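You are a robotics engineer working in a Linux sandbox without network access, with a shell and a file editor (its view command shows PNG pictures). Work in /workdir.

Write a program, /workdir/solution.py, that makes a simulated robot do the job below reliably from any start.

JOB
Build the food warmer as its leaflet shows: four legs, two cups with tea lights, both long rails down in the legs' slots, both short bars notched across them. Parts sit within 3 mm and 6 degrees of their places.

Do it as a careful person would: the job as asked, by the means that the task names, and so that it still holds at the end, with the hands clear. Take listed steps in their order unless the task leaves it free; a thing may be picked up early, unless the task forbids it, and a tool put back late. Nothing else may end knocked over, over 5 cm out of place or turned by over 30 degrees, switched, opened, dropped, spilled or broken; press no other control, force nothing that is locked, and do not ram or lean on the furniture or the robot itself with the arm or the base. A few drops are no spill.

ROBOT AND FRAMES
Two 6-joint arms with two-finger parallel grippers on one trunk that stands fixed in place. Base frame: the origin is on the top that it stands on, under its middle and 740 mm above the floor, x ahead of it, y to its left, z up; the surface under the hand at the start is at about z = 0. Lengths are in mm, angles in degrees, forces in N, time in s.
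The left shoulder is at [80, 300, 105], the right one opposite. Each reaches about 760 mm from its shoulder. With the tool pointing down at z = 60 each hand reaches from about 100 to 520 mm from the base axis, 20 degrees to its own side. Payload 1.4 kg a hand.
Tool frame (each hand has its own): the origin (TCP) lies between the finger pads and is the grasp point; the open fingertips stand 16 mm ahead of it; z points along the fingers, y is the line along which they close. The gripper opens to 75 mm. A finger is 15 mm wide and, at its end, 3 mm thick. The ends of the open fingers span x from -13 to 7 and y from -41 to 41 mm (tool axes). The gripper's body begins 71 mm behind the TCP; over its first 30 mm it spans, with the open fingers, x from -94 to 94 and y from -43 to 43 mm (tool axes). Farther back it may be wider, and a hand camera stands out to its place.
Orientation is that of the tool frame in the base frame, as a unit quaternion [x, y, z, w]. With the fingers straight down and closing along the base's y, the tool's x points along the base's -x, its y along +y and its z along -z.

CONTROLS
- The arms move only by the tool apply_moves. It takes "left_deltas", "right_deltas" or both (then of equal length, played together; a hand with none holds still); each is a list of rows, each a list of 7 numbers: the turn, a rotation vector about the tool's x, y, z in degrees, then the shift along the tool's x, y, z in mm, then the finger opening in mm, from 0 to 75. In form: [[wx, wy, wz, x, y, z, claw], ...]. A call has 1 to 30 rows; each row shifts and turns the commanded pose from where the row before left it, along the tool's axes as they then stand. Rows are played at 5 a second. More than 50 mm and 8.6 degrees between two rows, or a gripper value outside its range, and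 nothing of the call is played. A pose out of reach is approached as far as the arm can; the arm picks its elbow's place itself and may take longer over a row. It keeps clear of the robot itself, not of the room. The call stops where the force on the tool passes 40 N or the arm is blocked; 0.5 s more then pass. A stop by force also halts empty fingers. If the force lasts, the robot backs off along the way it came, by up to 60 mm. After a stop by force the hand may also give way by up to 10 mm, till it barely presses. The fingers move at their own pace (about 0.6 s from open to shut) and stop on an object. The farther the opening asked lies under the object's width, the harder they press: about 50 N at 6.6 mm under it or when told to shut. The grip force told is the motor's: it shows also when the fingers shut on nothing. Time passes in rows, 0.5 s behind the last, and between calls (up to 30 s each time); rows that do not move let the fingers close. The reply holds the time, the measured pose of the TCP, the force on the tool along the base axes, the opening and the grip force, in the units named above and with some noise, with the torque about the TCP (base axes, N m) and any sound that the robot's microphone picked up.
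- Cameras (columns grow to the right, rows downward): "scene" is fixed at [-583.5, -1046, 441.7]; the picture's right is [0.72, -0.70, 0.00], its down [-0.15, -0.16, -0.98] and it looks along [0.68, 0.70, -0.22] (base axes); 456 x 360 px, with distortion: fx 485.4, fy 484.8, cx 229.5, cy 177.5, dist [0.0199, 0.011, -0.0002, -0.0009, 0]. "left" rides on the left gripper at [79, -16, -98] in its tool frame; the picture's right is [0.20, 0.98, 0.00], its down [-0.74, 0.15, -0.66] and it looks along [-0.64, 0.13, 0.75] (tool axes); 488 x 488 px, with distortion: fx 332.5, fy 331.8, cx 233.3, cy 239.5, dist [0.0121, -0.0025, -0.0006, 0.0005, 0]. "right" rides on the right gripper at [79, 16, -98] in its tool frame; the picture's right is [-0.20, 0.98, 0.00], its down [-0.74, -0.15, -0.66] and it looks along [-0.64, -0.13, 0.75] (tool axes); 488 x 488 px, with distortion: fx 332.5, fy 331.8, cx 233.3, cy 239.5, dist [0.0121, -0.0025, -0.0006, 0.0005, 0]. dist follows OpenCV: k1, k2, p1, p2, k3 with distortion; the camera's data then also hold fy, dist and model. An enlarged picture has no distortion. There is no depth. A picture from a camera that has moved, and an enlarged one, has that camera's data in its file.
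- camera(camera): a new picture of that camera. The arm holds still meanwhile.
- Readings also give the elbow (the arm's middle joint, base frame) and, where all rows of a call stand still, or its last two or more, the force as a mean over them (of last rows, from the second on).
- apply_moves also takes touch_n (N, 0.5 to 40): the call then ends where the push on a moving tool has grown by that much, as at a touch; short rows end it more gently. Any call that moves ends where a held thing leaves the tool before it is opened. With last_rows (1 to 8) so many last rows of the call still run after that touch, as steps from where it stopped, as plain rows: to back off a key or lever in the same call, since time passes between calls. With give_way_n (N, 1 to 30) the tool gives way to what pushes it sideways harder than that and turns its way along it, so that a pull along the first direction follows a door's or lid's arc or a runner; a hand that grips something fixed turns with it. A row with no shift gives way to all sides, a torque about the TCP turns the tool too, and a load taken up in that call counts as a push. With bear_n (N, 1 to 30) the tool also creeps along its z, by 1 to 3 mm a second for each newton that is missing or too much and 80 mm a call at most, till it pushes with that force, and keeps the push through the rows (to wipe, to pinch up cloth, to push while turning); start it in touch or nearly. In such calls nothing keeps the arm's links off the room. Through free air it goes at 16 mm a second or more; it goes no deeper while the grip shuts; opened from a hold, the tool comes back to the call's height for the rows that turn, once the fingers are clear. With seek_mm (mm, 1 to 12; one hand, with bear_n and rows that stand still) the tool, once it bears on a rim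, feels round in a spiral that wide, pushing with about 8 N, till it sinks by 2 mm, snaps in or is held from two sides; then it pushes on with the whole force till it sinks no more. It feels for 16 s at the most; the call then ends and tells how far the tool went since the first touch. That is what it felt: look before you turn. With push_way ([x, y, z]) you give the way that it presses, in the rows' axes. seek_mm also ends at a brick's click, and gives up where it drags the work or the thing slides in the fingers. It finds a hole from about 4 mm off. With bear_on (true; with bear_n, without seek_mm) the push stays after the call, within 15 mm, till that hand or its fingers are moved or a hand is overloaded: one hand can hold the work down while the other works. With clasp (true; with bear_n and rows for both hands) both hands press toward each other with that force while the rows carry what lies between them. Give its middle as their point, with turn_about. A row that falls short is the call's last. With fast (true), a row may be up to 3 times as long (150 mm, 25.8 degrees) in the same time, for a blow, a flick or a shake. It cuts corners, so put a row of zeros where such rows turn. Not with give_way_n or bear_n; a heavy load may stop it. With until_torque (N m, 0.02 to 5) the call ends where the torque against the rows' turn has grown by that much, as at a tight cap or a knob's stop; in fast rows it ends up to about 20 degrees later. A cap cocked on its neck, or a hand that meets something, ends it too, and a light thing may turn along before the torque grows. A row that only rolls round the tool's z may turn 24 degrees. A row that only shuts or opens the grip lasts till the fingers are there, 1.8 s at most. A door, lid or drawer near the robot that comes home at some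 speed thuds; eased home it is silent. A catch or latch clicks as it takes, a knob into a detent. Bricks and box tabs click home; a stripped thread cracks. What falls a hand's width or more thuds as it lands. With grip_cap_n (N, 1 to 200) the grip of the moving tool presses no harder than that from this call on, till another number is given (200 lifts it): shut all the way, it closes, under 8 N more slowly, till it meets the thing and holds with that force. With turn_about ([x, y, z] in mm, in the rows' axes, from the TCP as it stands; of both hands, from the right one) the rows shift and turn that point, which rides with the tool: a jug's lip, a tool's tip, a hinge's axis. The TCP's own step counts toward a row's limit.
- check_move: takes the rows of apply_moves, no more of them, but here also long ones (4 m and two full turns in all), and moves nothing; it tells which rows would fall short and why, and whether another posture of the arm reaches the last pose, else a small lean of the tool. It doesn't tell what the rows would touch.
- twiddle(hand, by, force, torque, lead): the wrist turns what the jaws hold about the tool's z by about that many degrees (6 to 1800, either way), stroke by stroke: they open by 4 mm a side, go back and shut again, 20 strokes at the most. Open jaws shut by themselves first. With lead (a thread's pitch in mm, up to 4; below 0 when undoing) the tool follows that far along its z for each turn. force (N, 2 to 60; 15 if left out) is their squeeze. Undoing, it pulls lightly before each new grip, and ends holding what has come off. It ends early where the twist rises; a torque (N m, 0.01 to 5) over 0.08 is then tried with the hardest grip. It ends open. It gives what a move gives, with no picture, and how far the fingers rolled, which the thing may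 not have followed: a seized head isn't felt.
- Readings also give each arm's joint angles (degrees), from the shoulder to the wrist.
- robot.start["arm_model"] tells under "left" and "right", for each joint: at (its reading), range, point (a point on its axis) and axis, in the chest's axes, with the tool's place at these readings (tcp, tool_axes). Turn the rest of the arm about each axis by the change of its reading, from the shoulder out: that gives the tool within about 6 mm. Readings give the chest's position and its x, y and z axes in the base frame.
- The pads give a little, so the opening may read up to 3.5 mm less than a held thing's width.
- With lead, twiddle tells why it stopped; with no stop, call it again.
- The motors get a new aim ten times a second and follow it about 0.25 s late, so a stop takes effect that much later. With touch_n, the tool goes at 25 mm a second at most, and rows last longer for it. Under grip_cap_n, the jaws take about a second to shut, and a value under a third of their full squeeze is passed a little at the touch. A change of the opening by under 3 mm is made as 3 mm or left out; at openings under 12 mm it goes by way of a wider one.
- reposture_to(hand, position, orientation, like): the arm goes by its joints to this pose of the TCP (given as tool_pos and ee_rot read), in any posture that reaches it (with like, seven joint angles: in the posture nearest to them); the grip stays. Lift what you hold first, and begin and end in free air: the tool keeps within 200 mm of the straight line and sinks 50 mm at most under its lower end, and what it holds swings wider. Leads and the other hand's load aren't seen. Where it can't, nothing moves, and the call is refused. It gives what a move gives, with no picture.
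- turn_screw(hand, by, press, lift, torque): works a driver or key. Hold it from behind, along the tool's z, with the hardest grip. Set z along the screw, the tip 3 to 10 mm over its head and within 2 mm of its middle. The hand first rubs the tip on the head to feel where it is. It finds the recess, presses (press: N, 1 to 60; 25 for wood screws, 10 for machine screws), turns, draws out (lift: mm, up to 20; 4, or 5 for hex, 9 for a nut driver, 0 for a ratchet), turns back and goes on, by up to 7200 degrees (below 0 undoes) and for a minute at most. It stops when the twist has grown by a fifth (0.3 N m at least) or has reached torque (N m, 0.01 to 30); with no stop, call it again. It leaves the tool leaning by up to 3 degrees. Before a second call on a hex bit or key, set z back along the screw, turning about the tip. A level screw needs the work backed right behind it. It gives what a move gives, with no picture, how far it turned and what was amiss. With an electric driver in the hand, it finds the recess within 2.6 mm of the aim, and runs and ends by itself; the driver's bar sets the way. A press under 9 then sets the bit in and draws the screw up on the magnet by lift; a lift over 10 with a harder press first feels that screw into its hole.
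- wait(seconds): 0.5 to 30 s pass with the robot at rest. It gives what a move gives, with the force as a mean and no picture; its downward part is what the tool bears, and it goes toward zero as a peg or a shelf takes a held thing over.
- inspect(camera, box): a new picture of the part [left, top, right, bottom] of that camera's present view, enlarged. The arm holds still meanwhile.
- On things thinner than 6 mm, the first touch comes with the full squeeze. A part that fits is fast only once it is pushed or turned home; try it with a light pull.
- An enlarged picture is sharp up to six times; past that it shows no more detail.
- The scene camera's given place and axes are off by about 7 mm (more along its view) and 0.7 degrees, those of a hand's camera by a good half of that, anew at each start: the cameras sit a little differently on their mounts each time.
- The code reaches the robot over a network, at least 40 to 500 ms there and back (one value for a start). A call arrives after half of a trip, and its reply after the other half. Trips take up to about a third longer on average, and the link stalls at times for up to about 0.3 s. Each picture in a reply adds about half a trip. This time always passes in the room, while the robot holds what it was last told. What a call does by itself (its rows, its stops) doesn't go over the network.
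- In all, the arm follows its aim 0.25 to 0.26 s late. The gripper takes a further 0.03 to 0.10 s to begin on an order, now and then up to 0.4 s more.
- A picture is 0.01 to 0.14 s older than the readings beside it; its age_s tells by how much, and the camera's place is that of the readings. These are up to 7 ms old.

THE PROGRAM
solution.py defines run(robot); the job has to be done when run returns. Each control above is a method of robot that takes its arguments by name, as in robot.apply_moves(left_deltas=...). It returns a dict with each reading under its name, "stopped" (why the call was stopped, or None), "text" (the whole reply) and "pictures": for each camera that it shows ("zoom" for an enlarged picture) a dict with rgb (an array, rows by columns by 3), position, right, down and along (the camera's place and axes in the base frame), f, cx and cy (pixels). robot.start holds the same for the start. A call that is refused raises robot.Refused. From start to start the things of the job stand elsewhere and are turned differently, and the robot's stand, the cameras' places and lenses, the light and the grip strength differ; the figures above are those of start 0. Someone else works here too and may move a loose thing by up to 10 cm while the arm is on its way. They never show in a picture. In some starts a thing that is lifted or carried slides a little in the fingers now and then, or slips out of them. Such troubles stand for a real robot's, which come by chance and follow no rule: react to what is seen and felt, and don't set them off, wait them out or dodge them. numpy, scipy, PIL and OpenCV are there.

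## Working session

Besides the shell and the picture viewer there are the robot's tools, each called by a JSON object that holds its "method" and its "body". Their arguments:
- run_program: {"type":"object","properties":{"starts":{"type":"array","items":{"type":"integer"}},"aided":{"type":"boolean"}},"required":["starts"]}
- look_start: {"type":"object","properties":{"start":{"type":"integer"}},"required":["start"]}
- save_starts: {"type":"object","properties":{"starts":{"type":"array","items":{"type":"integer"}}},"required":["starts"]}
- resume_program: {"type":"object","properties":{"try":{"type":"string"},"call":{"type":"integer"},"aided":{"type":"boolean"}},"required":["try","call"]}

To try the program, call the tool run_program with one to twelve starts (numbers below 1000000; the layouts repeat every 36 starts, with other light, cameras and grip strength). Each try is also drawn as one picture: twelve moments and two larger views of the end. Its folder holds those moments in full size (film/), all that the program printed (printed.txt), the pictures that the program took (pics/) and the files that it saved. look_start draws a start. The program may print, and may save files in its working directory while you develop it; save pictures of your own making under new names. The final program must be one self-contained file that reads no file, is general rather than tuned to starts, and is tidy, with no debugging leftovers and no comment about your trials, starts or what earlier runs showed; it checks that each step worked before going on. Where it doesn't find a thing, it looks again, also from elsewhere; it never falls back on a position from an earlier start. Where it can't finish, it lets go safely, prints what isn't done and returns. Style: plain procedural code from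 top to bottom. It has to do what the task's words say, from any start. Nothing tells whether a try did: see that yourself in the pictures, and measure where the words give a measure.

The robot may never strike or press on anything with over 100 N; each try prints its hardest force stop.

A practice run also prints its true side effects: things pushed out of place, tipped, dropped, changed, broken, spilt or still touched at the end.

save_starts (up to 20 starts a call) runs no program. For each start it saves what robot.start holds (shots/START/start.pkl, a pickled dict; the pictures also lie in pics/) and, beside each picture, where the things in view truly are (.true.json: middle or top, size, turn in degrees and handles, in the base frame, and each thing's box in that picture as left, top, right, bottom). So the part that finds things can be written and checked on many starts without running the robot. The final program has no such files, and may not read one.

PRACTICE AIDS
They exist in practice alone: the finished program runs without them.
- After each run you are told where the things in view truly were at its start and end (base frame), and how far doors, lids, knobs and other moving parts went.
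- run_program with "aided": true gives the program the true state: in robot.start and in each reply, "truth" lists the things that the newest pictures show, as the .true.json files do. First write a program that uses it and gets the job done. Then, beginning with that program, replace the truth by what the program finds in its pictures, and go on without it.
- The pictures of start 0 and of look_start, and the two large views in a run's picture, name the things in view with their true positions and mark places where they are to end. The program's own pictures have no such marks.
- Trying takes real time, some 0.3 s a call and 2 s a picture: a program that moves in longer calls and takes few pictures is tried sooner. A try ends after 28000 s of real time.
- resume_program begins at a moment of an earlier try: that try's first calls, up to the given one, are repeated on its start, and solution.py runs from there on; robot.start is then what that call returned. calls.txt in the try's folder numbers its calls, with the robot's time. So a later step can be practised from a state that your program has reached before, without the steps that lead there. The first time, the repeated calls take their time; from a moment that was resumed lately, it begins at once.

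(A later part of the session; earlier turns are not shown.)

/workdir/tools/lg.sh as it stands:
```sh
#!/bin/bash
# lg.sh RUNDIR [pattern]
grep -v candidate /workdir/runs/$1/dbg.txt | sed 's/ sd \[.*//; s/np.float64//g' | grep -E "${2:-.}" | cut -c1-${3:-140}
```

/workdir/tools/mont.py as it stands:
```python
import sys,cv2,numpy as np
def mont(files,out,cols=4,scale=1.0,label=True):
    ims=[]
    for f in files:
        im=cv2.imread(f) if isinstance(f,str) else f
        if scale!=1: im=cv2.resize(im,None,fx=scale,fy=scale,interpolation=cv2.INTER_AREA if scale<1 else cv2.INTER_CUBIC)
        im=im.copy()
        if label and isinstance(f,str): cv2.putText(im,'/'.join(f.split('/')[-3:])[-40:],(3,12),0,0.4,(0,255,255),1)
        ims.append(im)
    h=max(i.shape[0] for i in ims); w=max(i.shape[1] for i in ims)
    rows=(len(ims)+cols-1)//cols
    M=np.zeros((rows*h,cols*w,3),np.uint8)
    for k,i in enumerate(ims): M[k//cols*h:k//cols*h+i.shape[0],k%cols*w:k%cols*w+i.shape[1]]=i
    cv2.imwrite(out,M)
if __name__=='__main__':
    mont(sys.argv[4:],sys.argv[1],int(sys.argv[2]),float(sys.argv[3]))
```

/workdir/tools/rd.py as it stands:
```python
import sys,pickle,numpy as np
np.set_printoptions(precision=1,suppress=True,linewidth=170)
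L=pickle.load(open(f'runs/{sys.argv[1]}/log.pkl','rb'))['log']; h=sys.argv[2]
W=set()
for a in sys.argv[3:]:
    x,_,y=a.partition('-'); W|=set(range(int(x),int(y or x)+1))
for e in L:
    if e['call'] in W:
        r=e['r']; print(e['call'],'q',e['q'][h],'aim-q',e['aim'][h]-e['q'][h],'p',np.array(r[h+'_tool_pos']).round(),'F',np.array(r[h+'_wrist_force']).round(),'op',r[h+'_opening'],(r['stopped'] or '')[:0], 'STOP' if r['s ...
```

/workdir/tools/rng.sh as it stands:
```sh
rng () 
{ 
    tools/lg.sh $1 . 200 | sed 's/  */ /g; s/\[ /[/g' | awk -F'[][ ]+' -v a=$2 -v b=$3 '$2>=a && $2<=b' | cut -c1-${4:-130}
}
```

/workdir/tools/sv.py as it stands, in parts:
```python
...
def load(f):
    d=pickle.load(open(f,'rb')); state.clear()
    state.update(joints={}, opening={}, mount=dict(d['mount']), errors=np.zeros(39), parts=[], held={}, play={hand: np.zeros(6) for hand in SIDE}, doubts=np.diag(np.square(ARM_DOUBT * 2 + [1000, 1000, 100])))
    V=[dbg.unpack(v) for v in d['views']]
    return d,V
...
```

```bash
cd /workdir && cat src/b_models.py | sed -n 1,102p; cat tools/dbg.py | head -150
```

```text
# ---------------------------------------------------------------- the shapes of parts and fingers

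def edge(start, end, radius=0, outward=(0, 0, 0)):
    """With a radius it is the outline of a rounded edge, which shows only toward the outward side."""
    return [np.r_[start, end, radius, outward]]


def loop(points):
    return [e for a, b in zip(points, np.roll(points, -1, 0)) for e in edge(a, b)]


def circle(radius, z, centre=(0, 0)):
    return loop(rim(radius * 1.001, z, 48, centre))


def square(half, z, centre=(0, 0)):
    return loop([(centre[0] + a * half, centre[1] + b * half, z) for a, b in CORNERS])


def base_shape():
    edges, solids = [], [box((-111, -79, 1), (111, 79, 12)), box((-109, -77, 0), (109, 77, 13))]
    for s in (1, -1):
        edges += edge((-109, s * 77, 10), (109, s * 77, 10), 3, (0, s * 0.7, 0.7))
        edges += edge((s * 109, -77, 10), (s * 109, 77, 10), 3, (s * 0.7, 0, 0.7))
        edges += circle(27.1, 19.1, (s * 40, 0)) + circle(24.3, 19.1, (s * 40, 0))
    for x, y in np.multiply(CORNERS, (90, 56)):
        edges += square(13.73, 35, (x, y)) + square(9.55, 35, (x, y))
        for a, b in np.multiply(CORNERS, 13.73):
            edges += edge((x + a, y + b, 16), (x + a, y + b, 35))
        solids.append(box((x - 13.73, y - 13.73, 13), (x + 13.73, y + 13.73, 35)))
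    return edges, solids


def cup_shape():
    return circle(23.5, 20) + circle(20.77, 20) + circle(23.5, 1.3), [drum(23.4, 1.3, 19.9, count=32)]


def light_shape():
    """The wick counts several times over, since it alone tells which way up the light is."""
    wick = edge((0, 0, 25), (0, 0, 30), 0.72) + edge((0, 0, 30), (0, 0, 25), 0.72)
    return circle(19, 23.7) + circle(18.3, 24) + circle(19, 0.65) + 4 * wick, [drum(18.95, 0.65, 23.6, count=32)]


def leg_shape():
    edges, solids = square(8.78, 2) + 2 * square(8.78, 73.9), [box((-8.78, -8.78, 2), (8.78, 8.78, 73.9))]
    for a, b in np.multiply(CORNERS, 8.78):
        edges += edge((a, b, 2), (a, b, 86.5)) + edge((a, 0.418 * b, 73.9), (a, 0.418 * b, 86.5))
    for side in (6.23, -6.23):
        foot, neck, top = ([(a * x, side + b * y, z) for a, b in CORNERS] for x, y, z in
                           ((8.78, 2.55, 73.9), (8.78, 2.55, 86.5), (7.5, 1.27, 88)))
        edges += loop(neck) + loop(top)
        solids.append(hull(foot + neck + top))
    return edges, solids


def strip_shape(half_outline, blocks):
    """A flat part 6 mm thick, from half of its outline and the blocks (x0, x1, z0, z1) that fill that half.
    The short edges count several times over, since they alone tell where it is along its length."""
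    outline = half_outline + [(-x, z) for x, z in half_outline[::-1]]
    edges = [e for y in (3, -3) for e in loop([(x, y, z) for x, z in outline])]
    edges += [e for e in edges if abs(e[5] - e[2]) > 3] + 3 * [e for x, z in outline for e in edge((x, -3, z), (x, 3, z))]
    return edges, [box((s * x0, -3, z0), (s * x1, 3, z1)) for x0, x1, z0, z1 in blocks for s in (1, -1)]


def rail_shape():
    outline = [(78.4, 0), (80, 1.6), (80, 4), (100, 4), (100, 1.6), (101.6, 0), (112, 0), (112, 20.2), (108.2, 24),
               (46.7, 24), (45.7, 23), (45.7, 11.6), (38.3, 11.6), (38.3, 23), (37.3, 24)]
    return strip_shape(outline, [(0, 37.3, 0, 24), (0, 78.4, 0, 11.6), (46.7, 108.2, 4, 24), (101.6, 112, 0, 20.2)])


def bar_shape():
    outline = [(51.1, 0), (52.3, 1.2), (52.3, 12.4), (59.7, 12.4), (59.7, 1.2), (60.9, 0), (80, 0), (80, 20.2), (76.2, 24)]
    return strip_shape(outline, [(0, 51.1, 0, 24), (0, 76.2, 12.4, 24), (60.9, 80, 0, 20.2)])


def finger_shape(opening):
    """The edges of both fingers, and the solids of the gripper that its camera sees, in the tool frame."""
    lines = [((7.36, -0.06, 4), (7.26, 3.25, -50)), ((7.5, 3.28, 12), (7.43, 6.66, -7)),
             ((7.69, 7.57, -13), (7.81, 21.17, -46)), ((-17.15, 0.04, 0), (-54.72, 2.49, -42))]
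    lines += [((6.25, 0.6, 16), (6.25, 1.9, 16))] * 3
    edges, solids = [], [box((-94, -44, -85), (6, 44, -63))]
    for s in (1, -1):
        for line in lines:
            edges += edge(*(np.add(line, (0, opening / 2, 0)) * (1, s, 1)))
        solids += placed(FINGER[s], shift(0, s * opening / 2, 0))
    return np.array(edges), solids


def finger_solids(s):
    levels = [(15, -4, 0, 2.5), (-10, -25, 0.8, 6.5), (-46, -58, 2.7, 20), (-62, -94, 3.5, 22)]
    rings = [[(x, s * y, z) for x in (back, 7) for y in (inner, outer)] for z, back, inner, outer in levels]
    return [hull(a + b) for a, b in zip(rings, rings[1:])]


FINGER = {s: finger_solids(s) for s in (1, -1)}
SHAPES = {kind: (np.array(edges), solids) for kind, (edges, solids) in
          dict(base=base_shape(), cup=cup_shape(), light=light_shape(), leg=leg_shape(), rail=rail_shape(),
               bar=bar_shape()).items()}
# The foot of a held leg counts several times over, since it has to meet the socket.
HELD_SHAPES = dict(SHAPES, leg=(np.r_[SHAPES["leg"][0], 3 * square(8.78, 2)], SHAPES["leg"][1]))
import numpy as np, cv2, pickle, os, time
np.set_printoptions(precision=2,suppress=True,linewidth=170)
G={}; LOG=[]; N=[0]; T0=time.time(); CALLS=[0]; SAVE=[True]
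def attach(g): G.clear(); G['g']=g
def say(*a):
    s=' '.join(('%.2f'%x if isinstance(x,(float,np.floating)) else str(x)) for x in a)
    if SAVE[0]:
        with open('dbg.txt','a') as f: f.write('[%3d %4.0fs] %s\n'%(CALLS[0],time.time()-T0,s))
    else: print(s)
def noted(r):
    st=G['g']['state']
    if 'aim' in st:
        LOG.append(dict(call=CALLS[0],aim={k:np.array(v) for k,v in st['aim'].items()},q=dict(st['joints']),r={k:v for k,v in r.items() if k not in('pictures','arm_model','truth')}))
def overlay(v,shape,pose,bl,im=None,col=(0,255,0),step=5):
    g=G['g']
    if im is None: im=v['rgb'][:,:,::-1].copy()
    P,D=g['edge_points'](v,shape,pose,bl,step)
    for u in g['pixels'](v,g['at'](pose,P)): cv2.circle(im,(int(u[0]*16),int(u[1]*16)),8,col,-1,cv2.LINE_AA,4)
    return im
def fitted(views,shape,res,blockers,guess,cov=None):
    g=G['g']; N[0]+=1; kind=([k for k,s in list(g['SHAPES'].items())+list(g['HELD_SHAPES'].items()) if s is shape]+['warmer' if len(shape[0])>100 else 'fingers'])[0]
    say('fit',N[0],kind,'share',res[2],'off',g['untwist'](np.linalg.inv(guess)@res[0]),'sd',np.sqrt(np.diag(res[1])))
    if not SAVE[0]: return
    os.makedirs('fits',exist_ok=True)
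    for i,(v,b) in enumerate(zip(views,blockers)):
        im=overlay(v,shape,res[0],b); cv2.putText(im,'%d %s %.2f'%(N[0],kind,res[2]),(4,482),0,0.5,(0,255,255),1)
        cv2.imwrite('fits/%03d_%d_%s.jpg'%(N[0],i,kind),im,[1,88])
    pickle.dump(dict(views=[pack(v) for v in views],kind=kind,shape=shape,res=res,blockers=blockers,guess=guess,cov=cov),open('fits/%03d.pkl'%N[0],'wb'))
def pack(v):
    d={k:x for k,x in v.items() if k not in('image','maps','rgb','labels')}; d['png']=cv2.imencode('.png',v['rgb'])[1]; return d
def unpack(d):
    v=dict(d); v['rgb']=cv2.imdecode(d['png'],1); return v
class Wrap:
    def __init__(s,r): s.r=r; s.start=r.start; s.Refused=r.Refused; s.truth=r.start.get('truth'); seen_truth(s.truth)
    def __getattr__(s,k):
        f=getattr(s.r,k)
        def call(**kw):
            CALLS[0]+=1
            r=forced(f,kw) if k=='apply_moves' and HAZARD[0] else f(**kw)
            if 'truth' in r and r.get('pictures'): s.truth=r['truth']; seen_truth(s.truth)
            return r
        return call
def save(): pickle.dump(dict(log=LOG,led=LED),open('log.pkl','wb'))

LED=[]; TRUTH=[]
def led(hand,path,moving,way,free):
    st=G['g']['state']; LED.append(dict(call=CALLS[0],hand=hand,start=path[0],end=path[-1],n=len(path),moving=moving,way=way,free=free,aim=st['aim'][hand],q=st['joints'][hand],play=st['play'][hand],sag=st['sag'][hand],drag=st['drag'][hand]))
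def kind_of(t): return t['name'].split()[-1] if 'rack' not in t['name'] else t['name']
NOW=[]
def seen_truth(T):
    NOW[:]=NOW[-12:]+[T or []]
    for t in T or []:
        TRUTH[:]=[o for o in TRUTH if not(o['name']==t['name'] and np.linalg.norm(np.subtract(o['centre'],t['centre']))<3)]+[t]
def off(kind,P):
    g=G['g']; T=[t for t in TRUTH if kind_of(t)==kind]; m=g['middle'](kind,P)
    if not T: return '%s %s y%.0f t%.0f'%(kind,m.round(),g['yaw_of'](P),g['tilt_of'](P))
    t=min(T,key=lambda t:np.linalg.norm(m-t['centre']))
    return '%s(%.0f,%.0f) e%s y%.0f t%.0f'%(kind,*m[:2],(m-t['centre']).round(),0 if kind in('cup','light') else (g['yaw_of'](P)-t['yaw']+90)%180-90,g['tilt_of'](P))
def parts():
    g=G['g']; say('PARTS',*[off(p['kind'],g['pose_of'](p)) for p in g['state']['parts']],'base',g['state']['errors'][36:])
def keep(views):
    st=G['g']['state']; say('fixtures',*[np.linalg.inv(b[0])[:3,3] for b in st['fixtures']]); say('errors',st['errors'][:18],st['errors'][18:36])
    if SAVE[0]: pickle.dump(dict(views=[pack(v) for v in views],truth=TRUTH,state={k:v for k,v in st.items() if k not in('robot','reply')}),open('surveyed.pkl','wb'))
def checkpoint():
    st=G['g']['state']
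    if not SAVE[0]: return
    os.makedirs('ck',exist_ok=True); say('CK',CALLS[0],'placed',len(G['g']['on_warmer']()),'held',[(h,p['kind']) for h,p in st['held'].items()])
    pickle.dump(dict(state={k:v for k,v in st.items() if k!='robot'},truth=TRUTH,calls=CALLS[0],n=N[0]),open('ck/%04d.pkl'%CALLS[0],'wb'))
def restore(robot,f):
    d=pickle.load(open(f,'rb')); st=G['g']['state']; st.clear(); st.update(d['state'],robot=robot); st.setdefault('given_up',[]); st.setdefault('tried',[]); TRUTH[:]=d['truth']; CALLS[0]=d['calls']; N[0]=d['n']
def looked(kind,views):
    st=G['g']['state']
    if SAVE[0]: pickle.dump(dict(kind=kind,views=[pack(v) for v in views],truth=NOW,state={k:v for k,v in st.items() if k not in('robot','reply')}),open('looked_%04d.pkl'%CALLS[0],'wb'))

HAZARD=[0]; RNG=[None]; DROPS=[0]
def forced(f,kw):
    """practice only: lets a held part go in the middle of a move"""
    st=G['g']['state']
    if RNG[0] is None: RNG[0]=np.random.default_rng(int(abs(st['given_mount']['left'][0,3]+st['errors'][36])*1e4)+CALLS[0])
    for hand,part in st['held'].items():
        rows=kw.get(hand+'_deltas')
        if rows and rows[0][6]==0 and part.get('dropped',0)<1 and DROPS[0]<HAZARD[1]:
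            for i,row in enumerate(rows):
                if RNG[0].random()<HAZARD[0]*(0.001+0.0004*np.linalg.norm(row[3:6])):
                    rows=[list(x) for x in rows[:i+2]]; w=min(part['width']+10,75)
                    for x in rows[i:]: x[6]=w
                    rows=(rows+[[0]*6+[w]]+[[0]*7]*4)[-30:] if len(rows)<=25 else None
                    if rows is None: break
                    r=dict(f(**{hand+'_deltas':rows})); r['stopped']='FORCED the held thing left the tool'; DROPS[0]+=1
                    say('DROP',part['kind'],hand,G['g']['pose_of'](part)[:3,3],r[hand+'_tool_pos'])
                    return r
    return f(**kw)
```

```bash
cd /workdir && source tools/rng.sh; rng 027_start32 518 565 150 | grep -E "fit |PASSED" | head -40; cat tools/gm.py
```

```text
[519 1985s] fit 512 rail share 0.77 off [0.02 -0.32 -0.01 -0.72 -0.09 -0.06]
[519 1987s] fit 513 warmer share 0.64 off [-0.32 0.17 0.34 0.2 -0.03 -0.01]
[524 1999s] fit 514 rail share 0.78 off [0.65 -0.14 -0.71 -0.37 -1.75 -0.27]
[524 2001s] fit 515 warmer share 0.60 off [-0.51 -0.27 -0.1 0.14 -0. 0.06]
[524 2001s] PASSED rail 14 height 2.09 [-1.24 0.46 0.12 0.42 -1.26 -0.2 ]
[528 2013s] fit 516 rail share 0.77 off [-0.03 -0.14 -0.08 -0.35 0.33 -0.24]
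[528 2015s] fit 517 warmer share 0.63 off [-0.36 -0.02 0.29 0.22 -0.01 0.01]
[533 2026s] fit 518 rail share 0.77 off [0.53 -0.09 -0.66 -0.19 -1.42 -0.31]
[533 2027s] fit 519 warmer share 0.60 off [-1.37 -0.33 -1.13 0.16 0.19 -0.06]
[533 2027s] PASSED rail 4 height 2.59 [-0.67 1.23 1.41 0.34 -0.76 0.17]
[538 2039s] fit 520 rail share 0.78 off [-0.01 -0.11 -0.05 -0.19 0.06 -0.23]
[538 2040s] fit 521 warmer share 0.62 off [-0.15 0.09 -0.05 0.22 -0.03 0.03]
[542 2049s] fit 522 rail share 0.77 off [-0.01 -0.12 -0.01 -0.19 -0.08 -0.16]
[542 2050s] fit 523 warmer share 0.62 off [-0.26 -0.6 0.56 0.05 -0.03 -0.01]
[550 2069s] fit 524 rail share 0.79 off [0.81 -0.17 -0.87 -0.5 -1.9 -0.37]
[550 2071s] fit 525 warmer share 0.63 off [-0.09 0.65 -0.15 0.15 0.05 0.14]
[550 2071s] PASSED rail 4 height 3.89 [-2.8 0.17 2.93 0.06 -0.62 -0.15]
[555 2082s] fit 526 rail share 0.78 off [-0.01 -0.18 0.02 -0.43 -0.06 -0.29]
[555 2083s] fit 527 warmer share 0.64 off [0.08 0.08 0.29 0.14 -0.07 0.01]
[564 2101s] fit 528 rail share 0.77 off [0.53 -0.09 -1.04 -0.38 -1.08 -0.21]
[564 2102s] fit 529 warmer share 0.63 off [0.17 0.74 -0.34 0.13 -0.05 0.05]
[564 2103s] PASSED rail 4 height 2.48 [-2.83 1. 2.46 0.7 -0.01 0.23]
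import sys,glob,cv2; sys.path.insert(0,'/workdir/tools')
from mont import mont
ims=[]; d=None
for a in sys.argv[2:]:
    if '_' in a: d=a; continue
    n,_,i=a.partition('.'); ims+=[cv2.imread(f) for f in sorted(glob.glob('/workdir/runs/%s/fits/%03d_%s_*.jpg'%(d,int(n),i or '*')))]
mont(ims,'/workdir/pics/m.png',int(sys.argv[1]))
```

```bash
cd /workdir && python tools/gm.py 3 027_start32 512 513.0 514 515.0 && python tools/rd.py 027_start32 left 519-533
```

```text
520 q [ -0.8 -27.5  44.1  63.6  28.  111.3] aim-q [-1.   0.4 -0.7  0.8  2.3 -1.5] p [262. 412. 130.] F [-2.  2. -2.] op 5.3  
521 q [ -0.9 -28.7  46.6  60.9  28.3 111.2] aim-q [-1.3 -1.3  0.5 -2.1  3.  -1.3] p [262. 412. 124.] F [2. 0. 0.] op 5.3  
522 q [ -0.9 -29.   47.4  59.7  28.8 111.2] aim-q [-1.3 -0.9  0.6 -2.   2.5 -1.3] p [262. 413. 123.] F [ 1. -1.  3.] op 5.3  
525 q [ -1.  -29.3  46.7  60.8  28.9 111.3] aim-q [-1.  -0.7 -2.3  1.8  2.2 -1.4] p [261. 413. 127.] F [ 0.  2. -6.] op 5.3  
526 q [ -2.7 -29.2  46.6  61.1  30.4 109. ] aim-q [-1.  -0.8 -1.   0.5  2.8 -1.5] p [262. 410. 130.] F [ 1.  2. -2.] op 5.3  
529 q [ -2.6 -26.6  46.8  60.9  30.7 109. ] aim-q [-1.   1.  -1.2  0.7  1.9 -1.4] p [262. 411. 122.] F [-4.  1. -1.] op 5.3  
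530 q [ -1.9 -28.5  47.8  59.5  30.3 109.8] aim-q [-0.  -0.8  0.7 -2.2 -0.6  0.1] p [262. 413. 122.] F [ 2. -3.  3.] op 5.3  
531 q [ -2.7 -28.2  47.9  59.4  30.5 109.1] aim-q [-1.7  0.6  0.6 -1.6 -0.7 -2.2] p [263. 411. 122.] F [-2.  2.  4.] op 5.3  
```

View /workdir/pics/m.png

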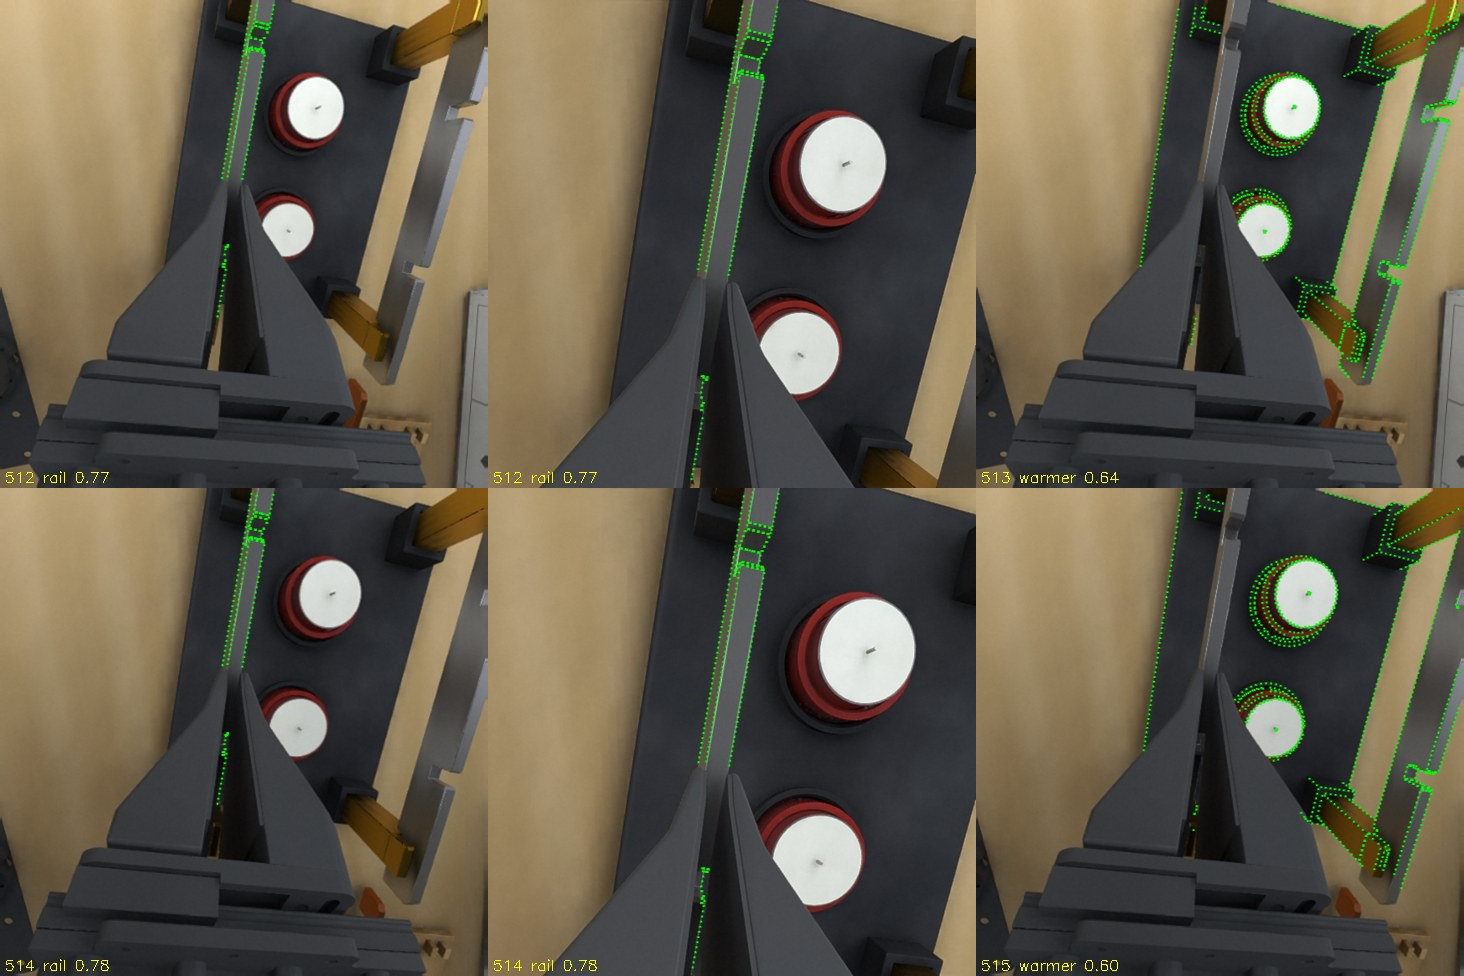

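```bash
cd /workdir && source tools/rng.sh; rng 027_start32 300 345 200 | grep -vE "fit |candidate" | cut -c1-260 | head -44; python tools/rd.py 027_start32 left 306-309 326-332
```

```text
[300 1090s] CHECK leg 0.69 [-0.25 -0.31 -0.12 0.02 0.04 0.44] free 0.70 [-0.22 -0.32 -0.48 -0.02 0.22 0.4 ]
[300 1090s] CK 300 placed 6 held []
[300 1090s] jobs leg [('left', 4, (3.2)), ('left', 5, (3.3))]
[300 1091s] travel left gap 30 0 1 0 [57.91 42.29 -48.24 76.47 -10.96 38.63]
[303 1106s] sight 0.60 leg(338,704) e[-15. 2. 1.] y0 t1
[306 1116s] sight 0.55 leg(339,705) e[-14. 3. 3.] y-0 t3
[307 1118s] settle 1 [0.25 0.43 0.41 -0.03 -0.64 0.04]
[309 1121s] TROUBLE something is in the way to a leg
[309 1121s] CK 309 placed 6 held []
[309 1122s] travel left gap 30 0 1 0 [73.3 23.77 -20.22 68.96 -25.25 -85.85]
[311 1126s] travel left gap 30 0 1 0 [36.68 22.32 -18.84 70.66 24.47 84.33]
[313 1131s] travel left gap 30 0 1 0 [47.44 27.02 -32.92 77.89 8.56 -12.8 ]
[315 1134s] travel left gap 30 0 1 0 [49.5 -13.17 13.95 49.11 3.96 -111.89]
[317 1209s] PARTS cup(318,463) e[-12. 2. 0.] y0 t0 cup(295,384) e[-12. 0. 0.] y0 t0 light(295,385) e[-12. 1. 0.] y0 t0 light(319,464) e[-12. 2. 0.] y0 t0 leg(366,649) e[-13. 5. 0.]
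[317 1209s] jobs leg [('left', 4, (4.5)), ('left', 5, (3.6))]
[317 1209s] travel left gap 30 0 1 0 [46.1 42.93 -47.01 79.47 26.28 -61.29]
[320 1231s] sight 0.62 leg(339,703) e[-14. 1. 1.] y2 t1
[323 1238s] sight 0.69 leg(338,706) e[-15. 4. 0.] y-1 t1
[330 1243s] settle 7 [-0.37 -0.27 -0.67 0.6 -0.36 -0.12]
[332 1246s] TROUBLE something is in the way to a leg
[332 1246s] CK 332 placed 6 held []
[332 1247s] travel left gap 30 0 1 0 [66.81 29.38 -31.72 75.62 -15.82 -81. ]
[334 1249s] travel left gap 30 0 1 0 [30.34 27.4 -20.85 73.42 34.43 100.83]
[337 1254s] travel left gap 30 0 1 0 [69.62 16.31 -23.09 78.19 -18.65 23.49]
[339 1257s] travel left gap 30 0 1 0 [45.92 -21.64 27.77 39.01 8.11 -102.88]
[341 1355s] PARTS cup(318,463) e[-12. 2. 0.] y0 t0 cup(295,384) e[-12. 0. 0.] y0 t0 light(295,385) e[-12. 1. 0.] y0 t0 light(319,464) e[-12. 2. 0.] y0 t0 leg(366,649) e[-13. 5. 0.]
[341 1356s] jobs leg [('left', 4, (4.8)), ('left', 5, (5.0))]
[341 1356s] travel left gap 30 0 1 2 [40.81 42.36 -42.94 86.48 4.81 111.01]
307 q [ 55.   46.7 -53.   76.5  -8.5  34.9] aim-q [-0.2 -0.   0.9  1.1  1.3  1. ] p [345. 708. 133.] F [-1. -2. -0.] op 37.8  
308 q [ 56.4  38.3 -27.4  55.3 -10.6  35.4] aim-q [ 0.6 -2.5  1.6 -1.6 -1.4  0.9] p [342. 714.  88.] F [5. 5. 1.] op 37.8  
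309 q [ 55.9  39.6 -39.5  65.7 -10.6  35. ] aim-q [-0.4  1.3 -0.6  1.3 -0.8 -1. ] p [345. 711. 132.] F [-5. -7. -4.] op 37.8  
326 q [ 50.2  50.2 -59.9  82.9  24.9 -56.6] aim-q [ 0.3 -0.9  3.8  1.1 -1.3  1. ] p [352. 708. 137.] F [-6. -6. -4.] op 37.8  
327 q [ 50.1  51.  -58.9  83.7  24.9 -56.6] aim-q [ 0.3 -1.7  3.   0.8 -0.8  0.6] p [349. 704. 125.] F [3. 3. 2.] op 37.8  
328 q [ 50.2  50.9 -59.8  83.7  24.8 -55.7] aim-q [ 0.3 -3.6  3.1  0.4 -0.7  0.7] p [350. 705. 130.] F [4. 4. 1.] op 37.8  
329 q [ 50.1  50.6 -59.9  83.6  25.  -56.8] aim-q [ 0.3 -2.5  2.3  1.9 -0.9 -0.9] p [351. 706. 134.] F [-1. -2. -2.] op 37.8  
330 q [ 50.2  50.4 -58.1  83.6  24.8 -56.7] aim-q [ 0.2 -2.4  1.8  1.8 -0.7 -0.8] p [348. 702. 126.] F [2. 3. 0.] op 37.8  
331 q [ 49.1  38.2 -31.5  63.1  26.  -55.9] aim-q [-0.1  0.5  1.9 -1.5  1.   0.8] p [352. 699. 110.] F [1. 1. 2.] op 37.8  
332 q [ 48.9  40.1 -46.   75.3  26.2 -56.3] aim-q [-0.2  1.  -0.2  1.   0.4 -1. ] p [351. 695. 159.] F [-6. -5. -4.] op 37.8  
```

```bash
cd /workdir && source tools/rng.sh; rng 027_start28 419 531 170 | grep -vE "settle|candidate" | head -64
```

```text
[419 1372s] fit 315 warmer share 0.62 off [1.42 -0.15 -0.14 0.1 -0.23 -0.08]
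[419 1373s] fit 316 leg share 0.63 off [0.24 0.28 0.17 -0.6 0.21 -0.38]
[419 1383s] fit 317 leg share 0.66 off [-0.81 0.05 0.71 -0.72 0.67 -0.16]
[419 1383s] CHECK leg 0.63 [0.24 0.28 0.17 -0.6 0.21 -0.38] free 0.66 [-0.81 0.05 0.71 -0.72 0.67 -0.16]
[419 1383s] CK 419 placed 8 held []
[419 1383s] jobs rail [('right', 8, (3.9)), ('right', 9, (3.6))]
[419 1383s] travel left gap 30 0 1 0 [60. -12. -18. 76. -36. -108.]
[422 1389s] travel right gap 30 0 1 0 [23.62 6.4 10.09 73.43 -18.35 108.37]
[424 1403s] fit 318 rail share 0.70 off [-0.44 -5.89 -0.27 -0.32 -0.47 -0.14]
[425 1407s] fit 319 rail share 0.73 off [-0.15 -0.03 0.25 -0.48 0.04 -0.02]
[425 1407s] sight 0.73 rail(333,-265) e[-24. -9. -2.] y-2 t1
[427 1417s] fit 320 rail share 0.69 off [0.02 0.35 -0.14 0.03 0. -0.2 ]
[428 1421s] fit 321 rail share 0.72 off [0.01 -0.06 -0.17 0.01 0.03 0.01]
[428 1421s] sight 0.72 rail(333,-265) e[-24. -9. -2.] y-2 t1
[430 1424s] gripped rail 5.50
[431 1426s] CK 431 placed 8 held [('right', 'rail')]
[431 1426s] travel right gap 30 8 1 2 [40.54 43. -58.32 82.36 16.5 -47.77]
[436 1435s] fit 322 rail share 0.74 off [-0.82 0. -4.69 0.01 5.15 0.15]
[436 1438s] fit 323 warmer share 0.72 off [-1.9 0.3 4.55 -0.2 -0.05 -0.33]
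[443 1450s] fit 324 rail share 0.72 off [0.37 -0.29 -1.35 -0.05 1.08 -0.07]
[443 1452s] fit 325 warmer share 0.63 off [-0.3 0.52 -0.81 0.33 0.35 -0.2 ]
[443 1452s] hover [0.4 -0.44 0.47 -0.02 2.07 -0.94]
[452 1465s] fit 326 rail share 0.73 off [-0.06 -0.29 -0.16 0.02 0.2 -0.12]
[452 1469s] fit 327 warmer share 0.58 off [-0.82 0.44 0.7 0.2 0.28 0.01]
[452 1469s] hover [0.04 -0.33 -1.06 -0.23 0.16 -0.42]
[453 1471s] stroke [0.05 -0.07 11.68 -0.28 0.22 -0.16]
[454 1472s] stroke [0.61 -0.8 9.92 -0.16 0.35 -0.12]
[455 1473s] down 1 [0.11 -0.95 13.31 -1.11 -0.49 -0.06]
[456 1475s] down 0 [1.15 1.28 10.35 -0.25 -0.15 0.03]
[457 1477s] down 0 [2.38 -0.07 6.96 -0.11 -0.4 0.06]
[458 1479s] down 1 [2.66 -1.9 6.96 -1.1 -0.9 0.22]
[459 1480s] down 2 [3.92 0.2 5.57 -0.56 -0.58 0.17]
[460 1482s] down 3 [2.8 -1.52 6.13 -0.99 -1.55 0.4 ]
[461 1484s] down 4 [3.2 0.48 5.02 -0.73 -1.1 0.35]
[462 1485s] down 5 [1.8 -0.77 4.78 -0.62 -0.66 0.59]
[464 1490s] fit 328 rail share 0.71 off [-2.42 0.02 -0.68 -0.19 4.06 0.22]
[464 1494s] fit 329 warmer share 0.57 off [1.86 -0.95 -1.59 -0.18 -0.11 -0.06]
[464 1495s] PASSED rail 14 height 11.00 [0.98 -0.99 6.16 -1.25 3.09 0.95]
[470 1507s] fit 330 rail share 0.73 off [-0.17 0.01 0.07 -0.16 0.06 0.15]
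[470 1511s] fit 331 warmer share 0.61 off [-1.43 0.14 0.09 0.28 0.38 -0.27]
[470 1511s] hover [-2.13 0.72 -1.21 0.25 0.81 0.23]
[478 1526s] fit 332 rail share 0.72 off [0.07 -0.02 -0.02 -0.16 -0.01 0.15]
[478 1531s] fit 333 warmer share 0.63 off [-1.08 0.77 0.67 0.36 0.14 -0.3 ]
[478 1531s] hover [0.19 0.75 -0.24 0.46 -0.47 0.04]
[479 1534s] stroke [0.55 1.21 15.81 0.88 -0.64 0.08]
[480 1536s] stroke [1.33 0.96 11.88 1.41 -0.39 0.12]
[481 1538s] down 1 [0.24 0.78 14.22 -0.76 -0.58 0.09]
[482 1539s] down 0 [0.25 2.52 11.58 -0.3 -0.01 0.02]
[483 1541s] down 1 [1.1 1.37 10.39 -0.26 -0.47 -0.01]
[484 1543s] down 2 [2.59 1.69 10.24 -0.45 -0.34 0.12]
[485 1545s] down 3 [2.25 1.31 9.24 0.21 -1.22 0.02]
[486 1547s] down 4 [3.73 1.49 9.83 0.14 -1.29 0.17]
[487 1549s] down 5 [2.01 0.63 9.79 0.15 -0.97 0.51]
[489 1553s] fit 334 rail share 0.73 off [-1.87 0. -1.54 -0.05 4.07 0.01]
[489 1558s] fit 335 warmer share 0.57 off [1.5 -0.35 -1.65 -0.07 -0.31 0.23]
[489 1559s] PASSED rail 14 height 14.57 [0.8 0.88 10.32 -0.08 2.72 -0.12]
[496 1572s] fit 336 rail share 0.72 off [1.03 0.14 -0.26 0.08 0.01 0.35]
[496 1576s] fit 337 warmer share 0.54 off [-0.52 1.12 0.22 0.14 0.22 0.1 ]
[496 1580s] fit 338 warmer share 0.57 off [-1.03 0.75 -0.02 0.34 0.23 -0.15]
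[496 1580s] hover [-0.77 1.33 -2. 0.4 0.14 1.59]
[499 1588s] fit 339 rail share 0.73 off [-0.95 -0.06 0.06 -0.28 0.43 0.11]
[499 1594s] fit 340 warmer share 0.61 off [-0.87 0.66 1.18 0.27 0.24 -0.24]
[499 1594s] hover [-0.35 -0.34 -0.37 0.27 0.37 -0.26]
[500 1597s] stroke [-0.1 -0.06 14.79 0.52 0.14 -0.05]
```

```bash
cd /workdir && python tools/gm.py 3 027_start28 326 327.0 328.1 329.0 334.1
```

```text
(no output)
```

View /workdir/pics/m.png

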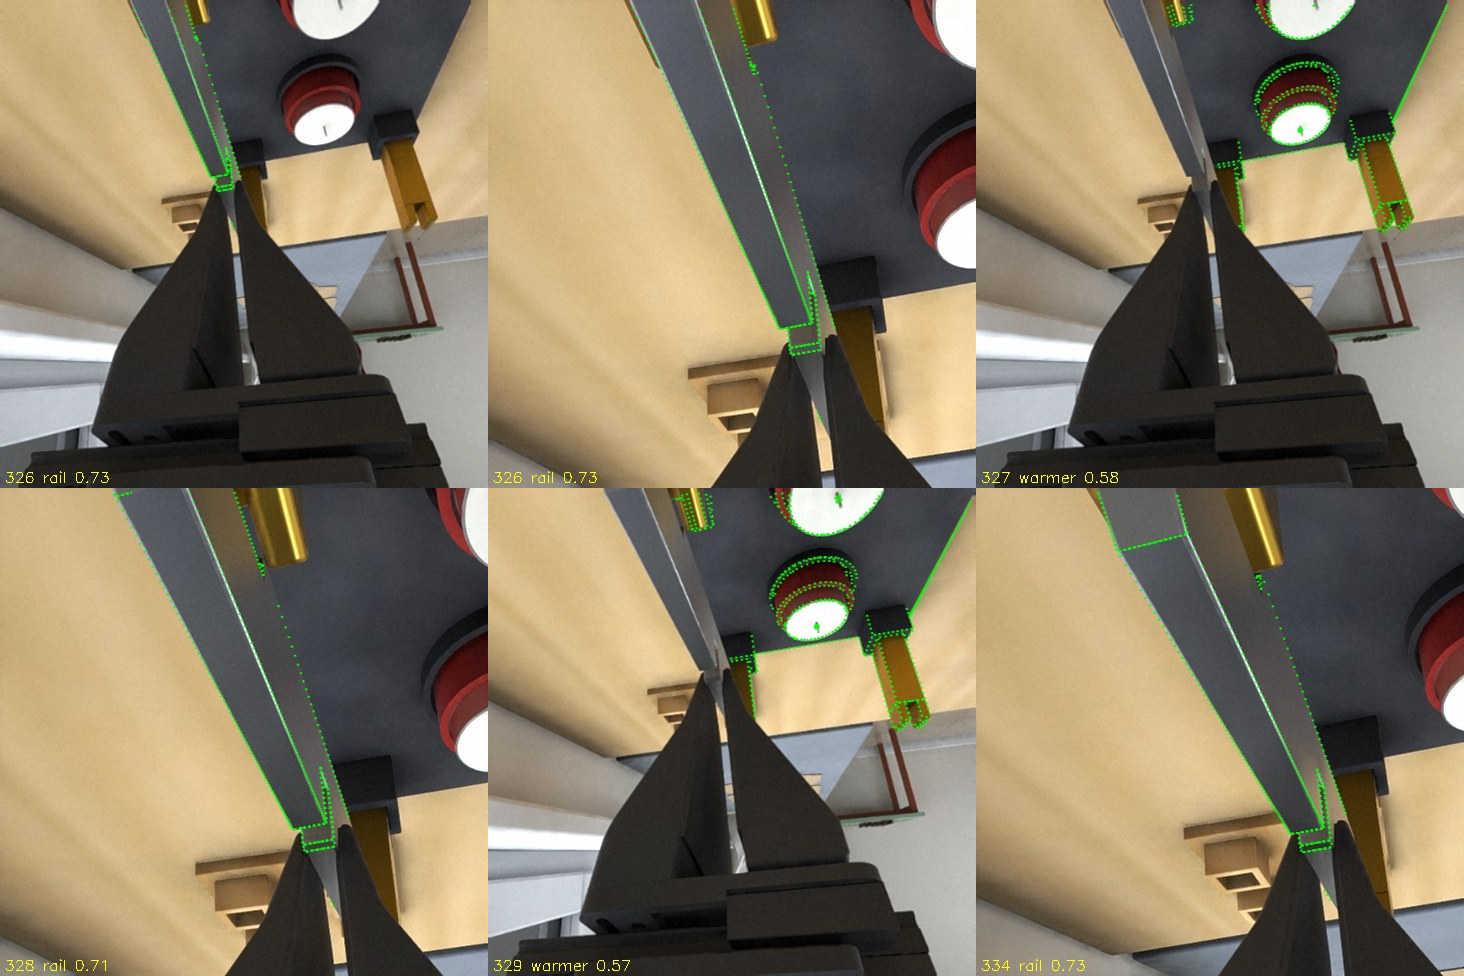

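```bash
cd /workdir && cat exp/res.py; python - <<'E'
import pickle
d=pickle.load(open('runs/027_start28/ck/0431.pkl','rb'))
print([t for t in d['truth'] if 'rail' in t['name']][-1]); print([t for t in d['truth'] if 'base' in t['name']][-1])
for t in d['truth']:
    if 'leg' in t['name'] and t['centre'][2]>56 and t['centre'][2]<58: print(t['centre'],t['yaw'])
E
source tools/rng.sh; rng 027_start33 420 584 210 | grep -vE "fit |settle|travel" | cut -c1-230 | head -30; ls runs/027_start33/
```

```text
def run(robot):
    import glob, os
    best = []
    for f in glob.glob("/workdir/runs/*/ck/*.pkl"):
        n = int(os.path.basename(f)[:4]); d = os.path.dirname(os.path.dirname(f))
        if os.path.exists(d + "/calls.txt"):
            t = [float(l.split()[1]) for l in open(d + "/calls.txt") if l.split()[0] == str(n)]
            if t: best.append((round(abs(t[0] - robot.start["time"]), 1), -os.path.getmtime(f), f))
    print(min(best))
    dbg.restore(robot, min(best)[2])
    work()
{'name': 'long steel rail', 'centre': [416.0, -275.0, 20.0], 'size': [224.0, 6.0, 24.0], 'yaw': -104.0, 'tilt': 0, 'foot_top_z': [8.0, 32.0]}
{'name': 'cast iron warmer base', 'centre': [368.0, 42.0, 18.0], 'size': [224.0, 160.0, 35.0], 'yaw': -91.0, 'tilt': 0, 'foot_top_z': [0.0, 35.0]}
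[421.0, -49.0, 57.0] -91.0
[314.0, 133.0, 57.0] -91.0
[425.0, 131.0, 57.0] -90.0
[309.0, -47.0, 57.0] -91.0
[420 1408s] sight 0.74 rail(362,-186) e[-2. -5. -0.] y-1 t1
[424 1412s] gripped rail 5.50
[425 1414s] CK 425 placed 8 held [('left', 'rail')]
[436 1537s] hover [0.34 0.83 -0.13 -0.36 -0.17 -1.12]
[437 1546s] stroke [0.66 0.51 8.34 -0.24 0.68 -0.44]
[438 1548s] down 0 [2.23 -0.83 4.09 -0.1 -0.48 0.01]
[439 1550s] down 0 [2.37 -1.14 0.6 -0.2 -0.52 0.03]
[440 1551s] down 1 [2.33 -1.48 0.4 -0.22 -0.55 -0.02]
[442 1561s] PASSED rail 14 height 0.79 [2.1 -0.25 0.35 -0.68 -0.28 -0.04]
[450 1585s] CHECK rail 0.80 [1.07 -0.8 -0.2 -1.63 0. 0.14] free 0.81 [1.09 -0.92 -0.33 -1.62 0.01 0.12]
[450 1585s] CK 450 placed 9 held []
[450 1585s] jobs rail [('right', 9, (5.2))]
[458 1611s] sight 0.64 rail(403,-195) e[-0. -5. -1.] y-1 t0
[461 1625s] sight 0.66 rail(402,-195) e[-1. -5. -1.] y-1 t0
[464 1631s] gripped rail 5.20
[465 1633s] CK 465 placed 9 held [('right', 'rail')]
[466 1635s] TROUBLE the right arm did not get through: stopped in row 6 (right hand): the held thing left the tool; the commanded pose is now the measured one
[466 1635s] CK 466 placed 9 held [('right', 'rail')]
[470 1640s] CK 470 placed 9 held []
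[479 1725s] PARTS cup(392,73) e[2. -4. 0.] y0 t0 cup(313,80) e[3. -3. 0.] y0 t0 light(393,72) e[3. -4. 0.] y0 t0 light(313,81) e[3. -3. 0.] y0 t0 leg(448,123) e[3. -5. 0.] y-1 t0 leg(437,12)
[479 1725s] jobs rail []
[479 1728s] TROUBLE no rail is within reach
[479 1728s] CK 479 placed 9 held []
[488 1843s] PARTS cup(392,73) e[2. -4. 0.] y0 t0 cup(313,80) e[3. -3. 0.] y0 t0 light(393,72) e[3. -4. 0.] y0 t0 light(313,81) e[3. -3. 0.] y0 t0 leg(448,123) e[3. -5. 0.] y-1 t0 leg(437,12)
[488 1843s] jobs rail []
[488 1846s] TROUBLE no rail is within reach
[488 1846s] CK 488 placed 9 held []
[499 1930s] PARTS cup(392,73) e[2. -4. 0.] y0 t0 cup(313,80) e[3. -3. 0.] y0 t0 light(393,72) e[3. -4. 0.] y0 t0 light(313,81) e[3. -3. 0.] y0 t0 leg(448,123) e[3. -5. 0.] y-1 t0 leg(437,12)
[499 1930s] jobs rail []
[499 1935s] TROUBLE no rail is within reach
calls.txt
ck
dbg.txt
film
film.png
fits
log.pkl
looked_0479.pkl
looked_0488.pkl
looked_0499.pkl
looked_0511.pkl
looked_0521.pkl
looked_0532.pkl
looked_0543.pkl
looked_0551.pkl
looked_0560.pkl
looked_0571.pkl
looked_0581.pkl
pics
printed.txt
solution.py
surveyed.pkl
```

```bash
cd /workdir && grep -E "PARTS" runs/027_start33/dbg.txt | tail -11 | sed 's/.*\(rail([^)]*) e\[[^]]*\] y[-0-9]* t[0-9]*\).*\(rail.*\)base.*/\1 \2/' | cut -c1-330 | head -5; grep PARTS runs/027_start33/dbg.txt | tail -1 | cut -c400-; ls runs/027_start33/pics | tail -8; python - <<'E'
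import glob,cv2,sys
sys.path.insert(0,'tools')
from mont import mont
f=sorted(glob.glob('runs/027_start33/pics/*.png'))
ims=[cv2.imread(x) for x in f[-6:]]
mont(ims,'pics/m.png',3)
E
```

```text
rail(359,132) e[ 3. -3.  0.] y-1 t2 rail(432,-207) e[-1. -5. -2.] y-0 t62 
rail(359,132) e[ 3. -3.  0.] y-1 t2 rail(432,-207) e[-1. -5. -2.] y-1 t61 
rail(359,132) e[ 3. -3.  0.] y-1 t2 rail(431,-207) e[-2. -5. -2.] y-1 t61 
rail(359,132) e[ 3. -3.  0.] y-1 t2 rail(433,-207) e[-0. -5. -1.] y-0 t62 
rail(359,132) e[ 3. -3.  0.] y-1 t2 rail(433,-207) e[-0. -5. -1.] y-1 t61 
rail(431,-207) e[-2. -5. -2.] y-0 t62 base [352.66  76.91  -5.72]
632_right.json
632_right.png
634_right.json
634_right.png
636_right.json
636_right.png
638_right.json
638_right.png
```

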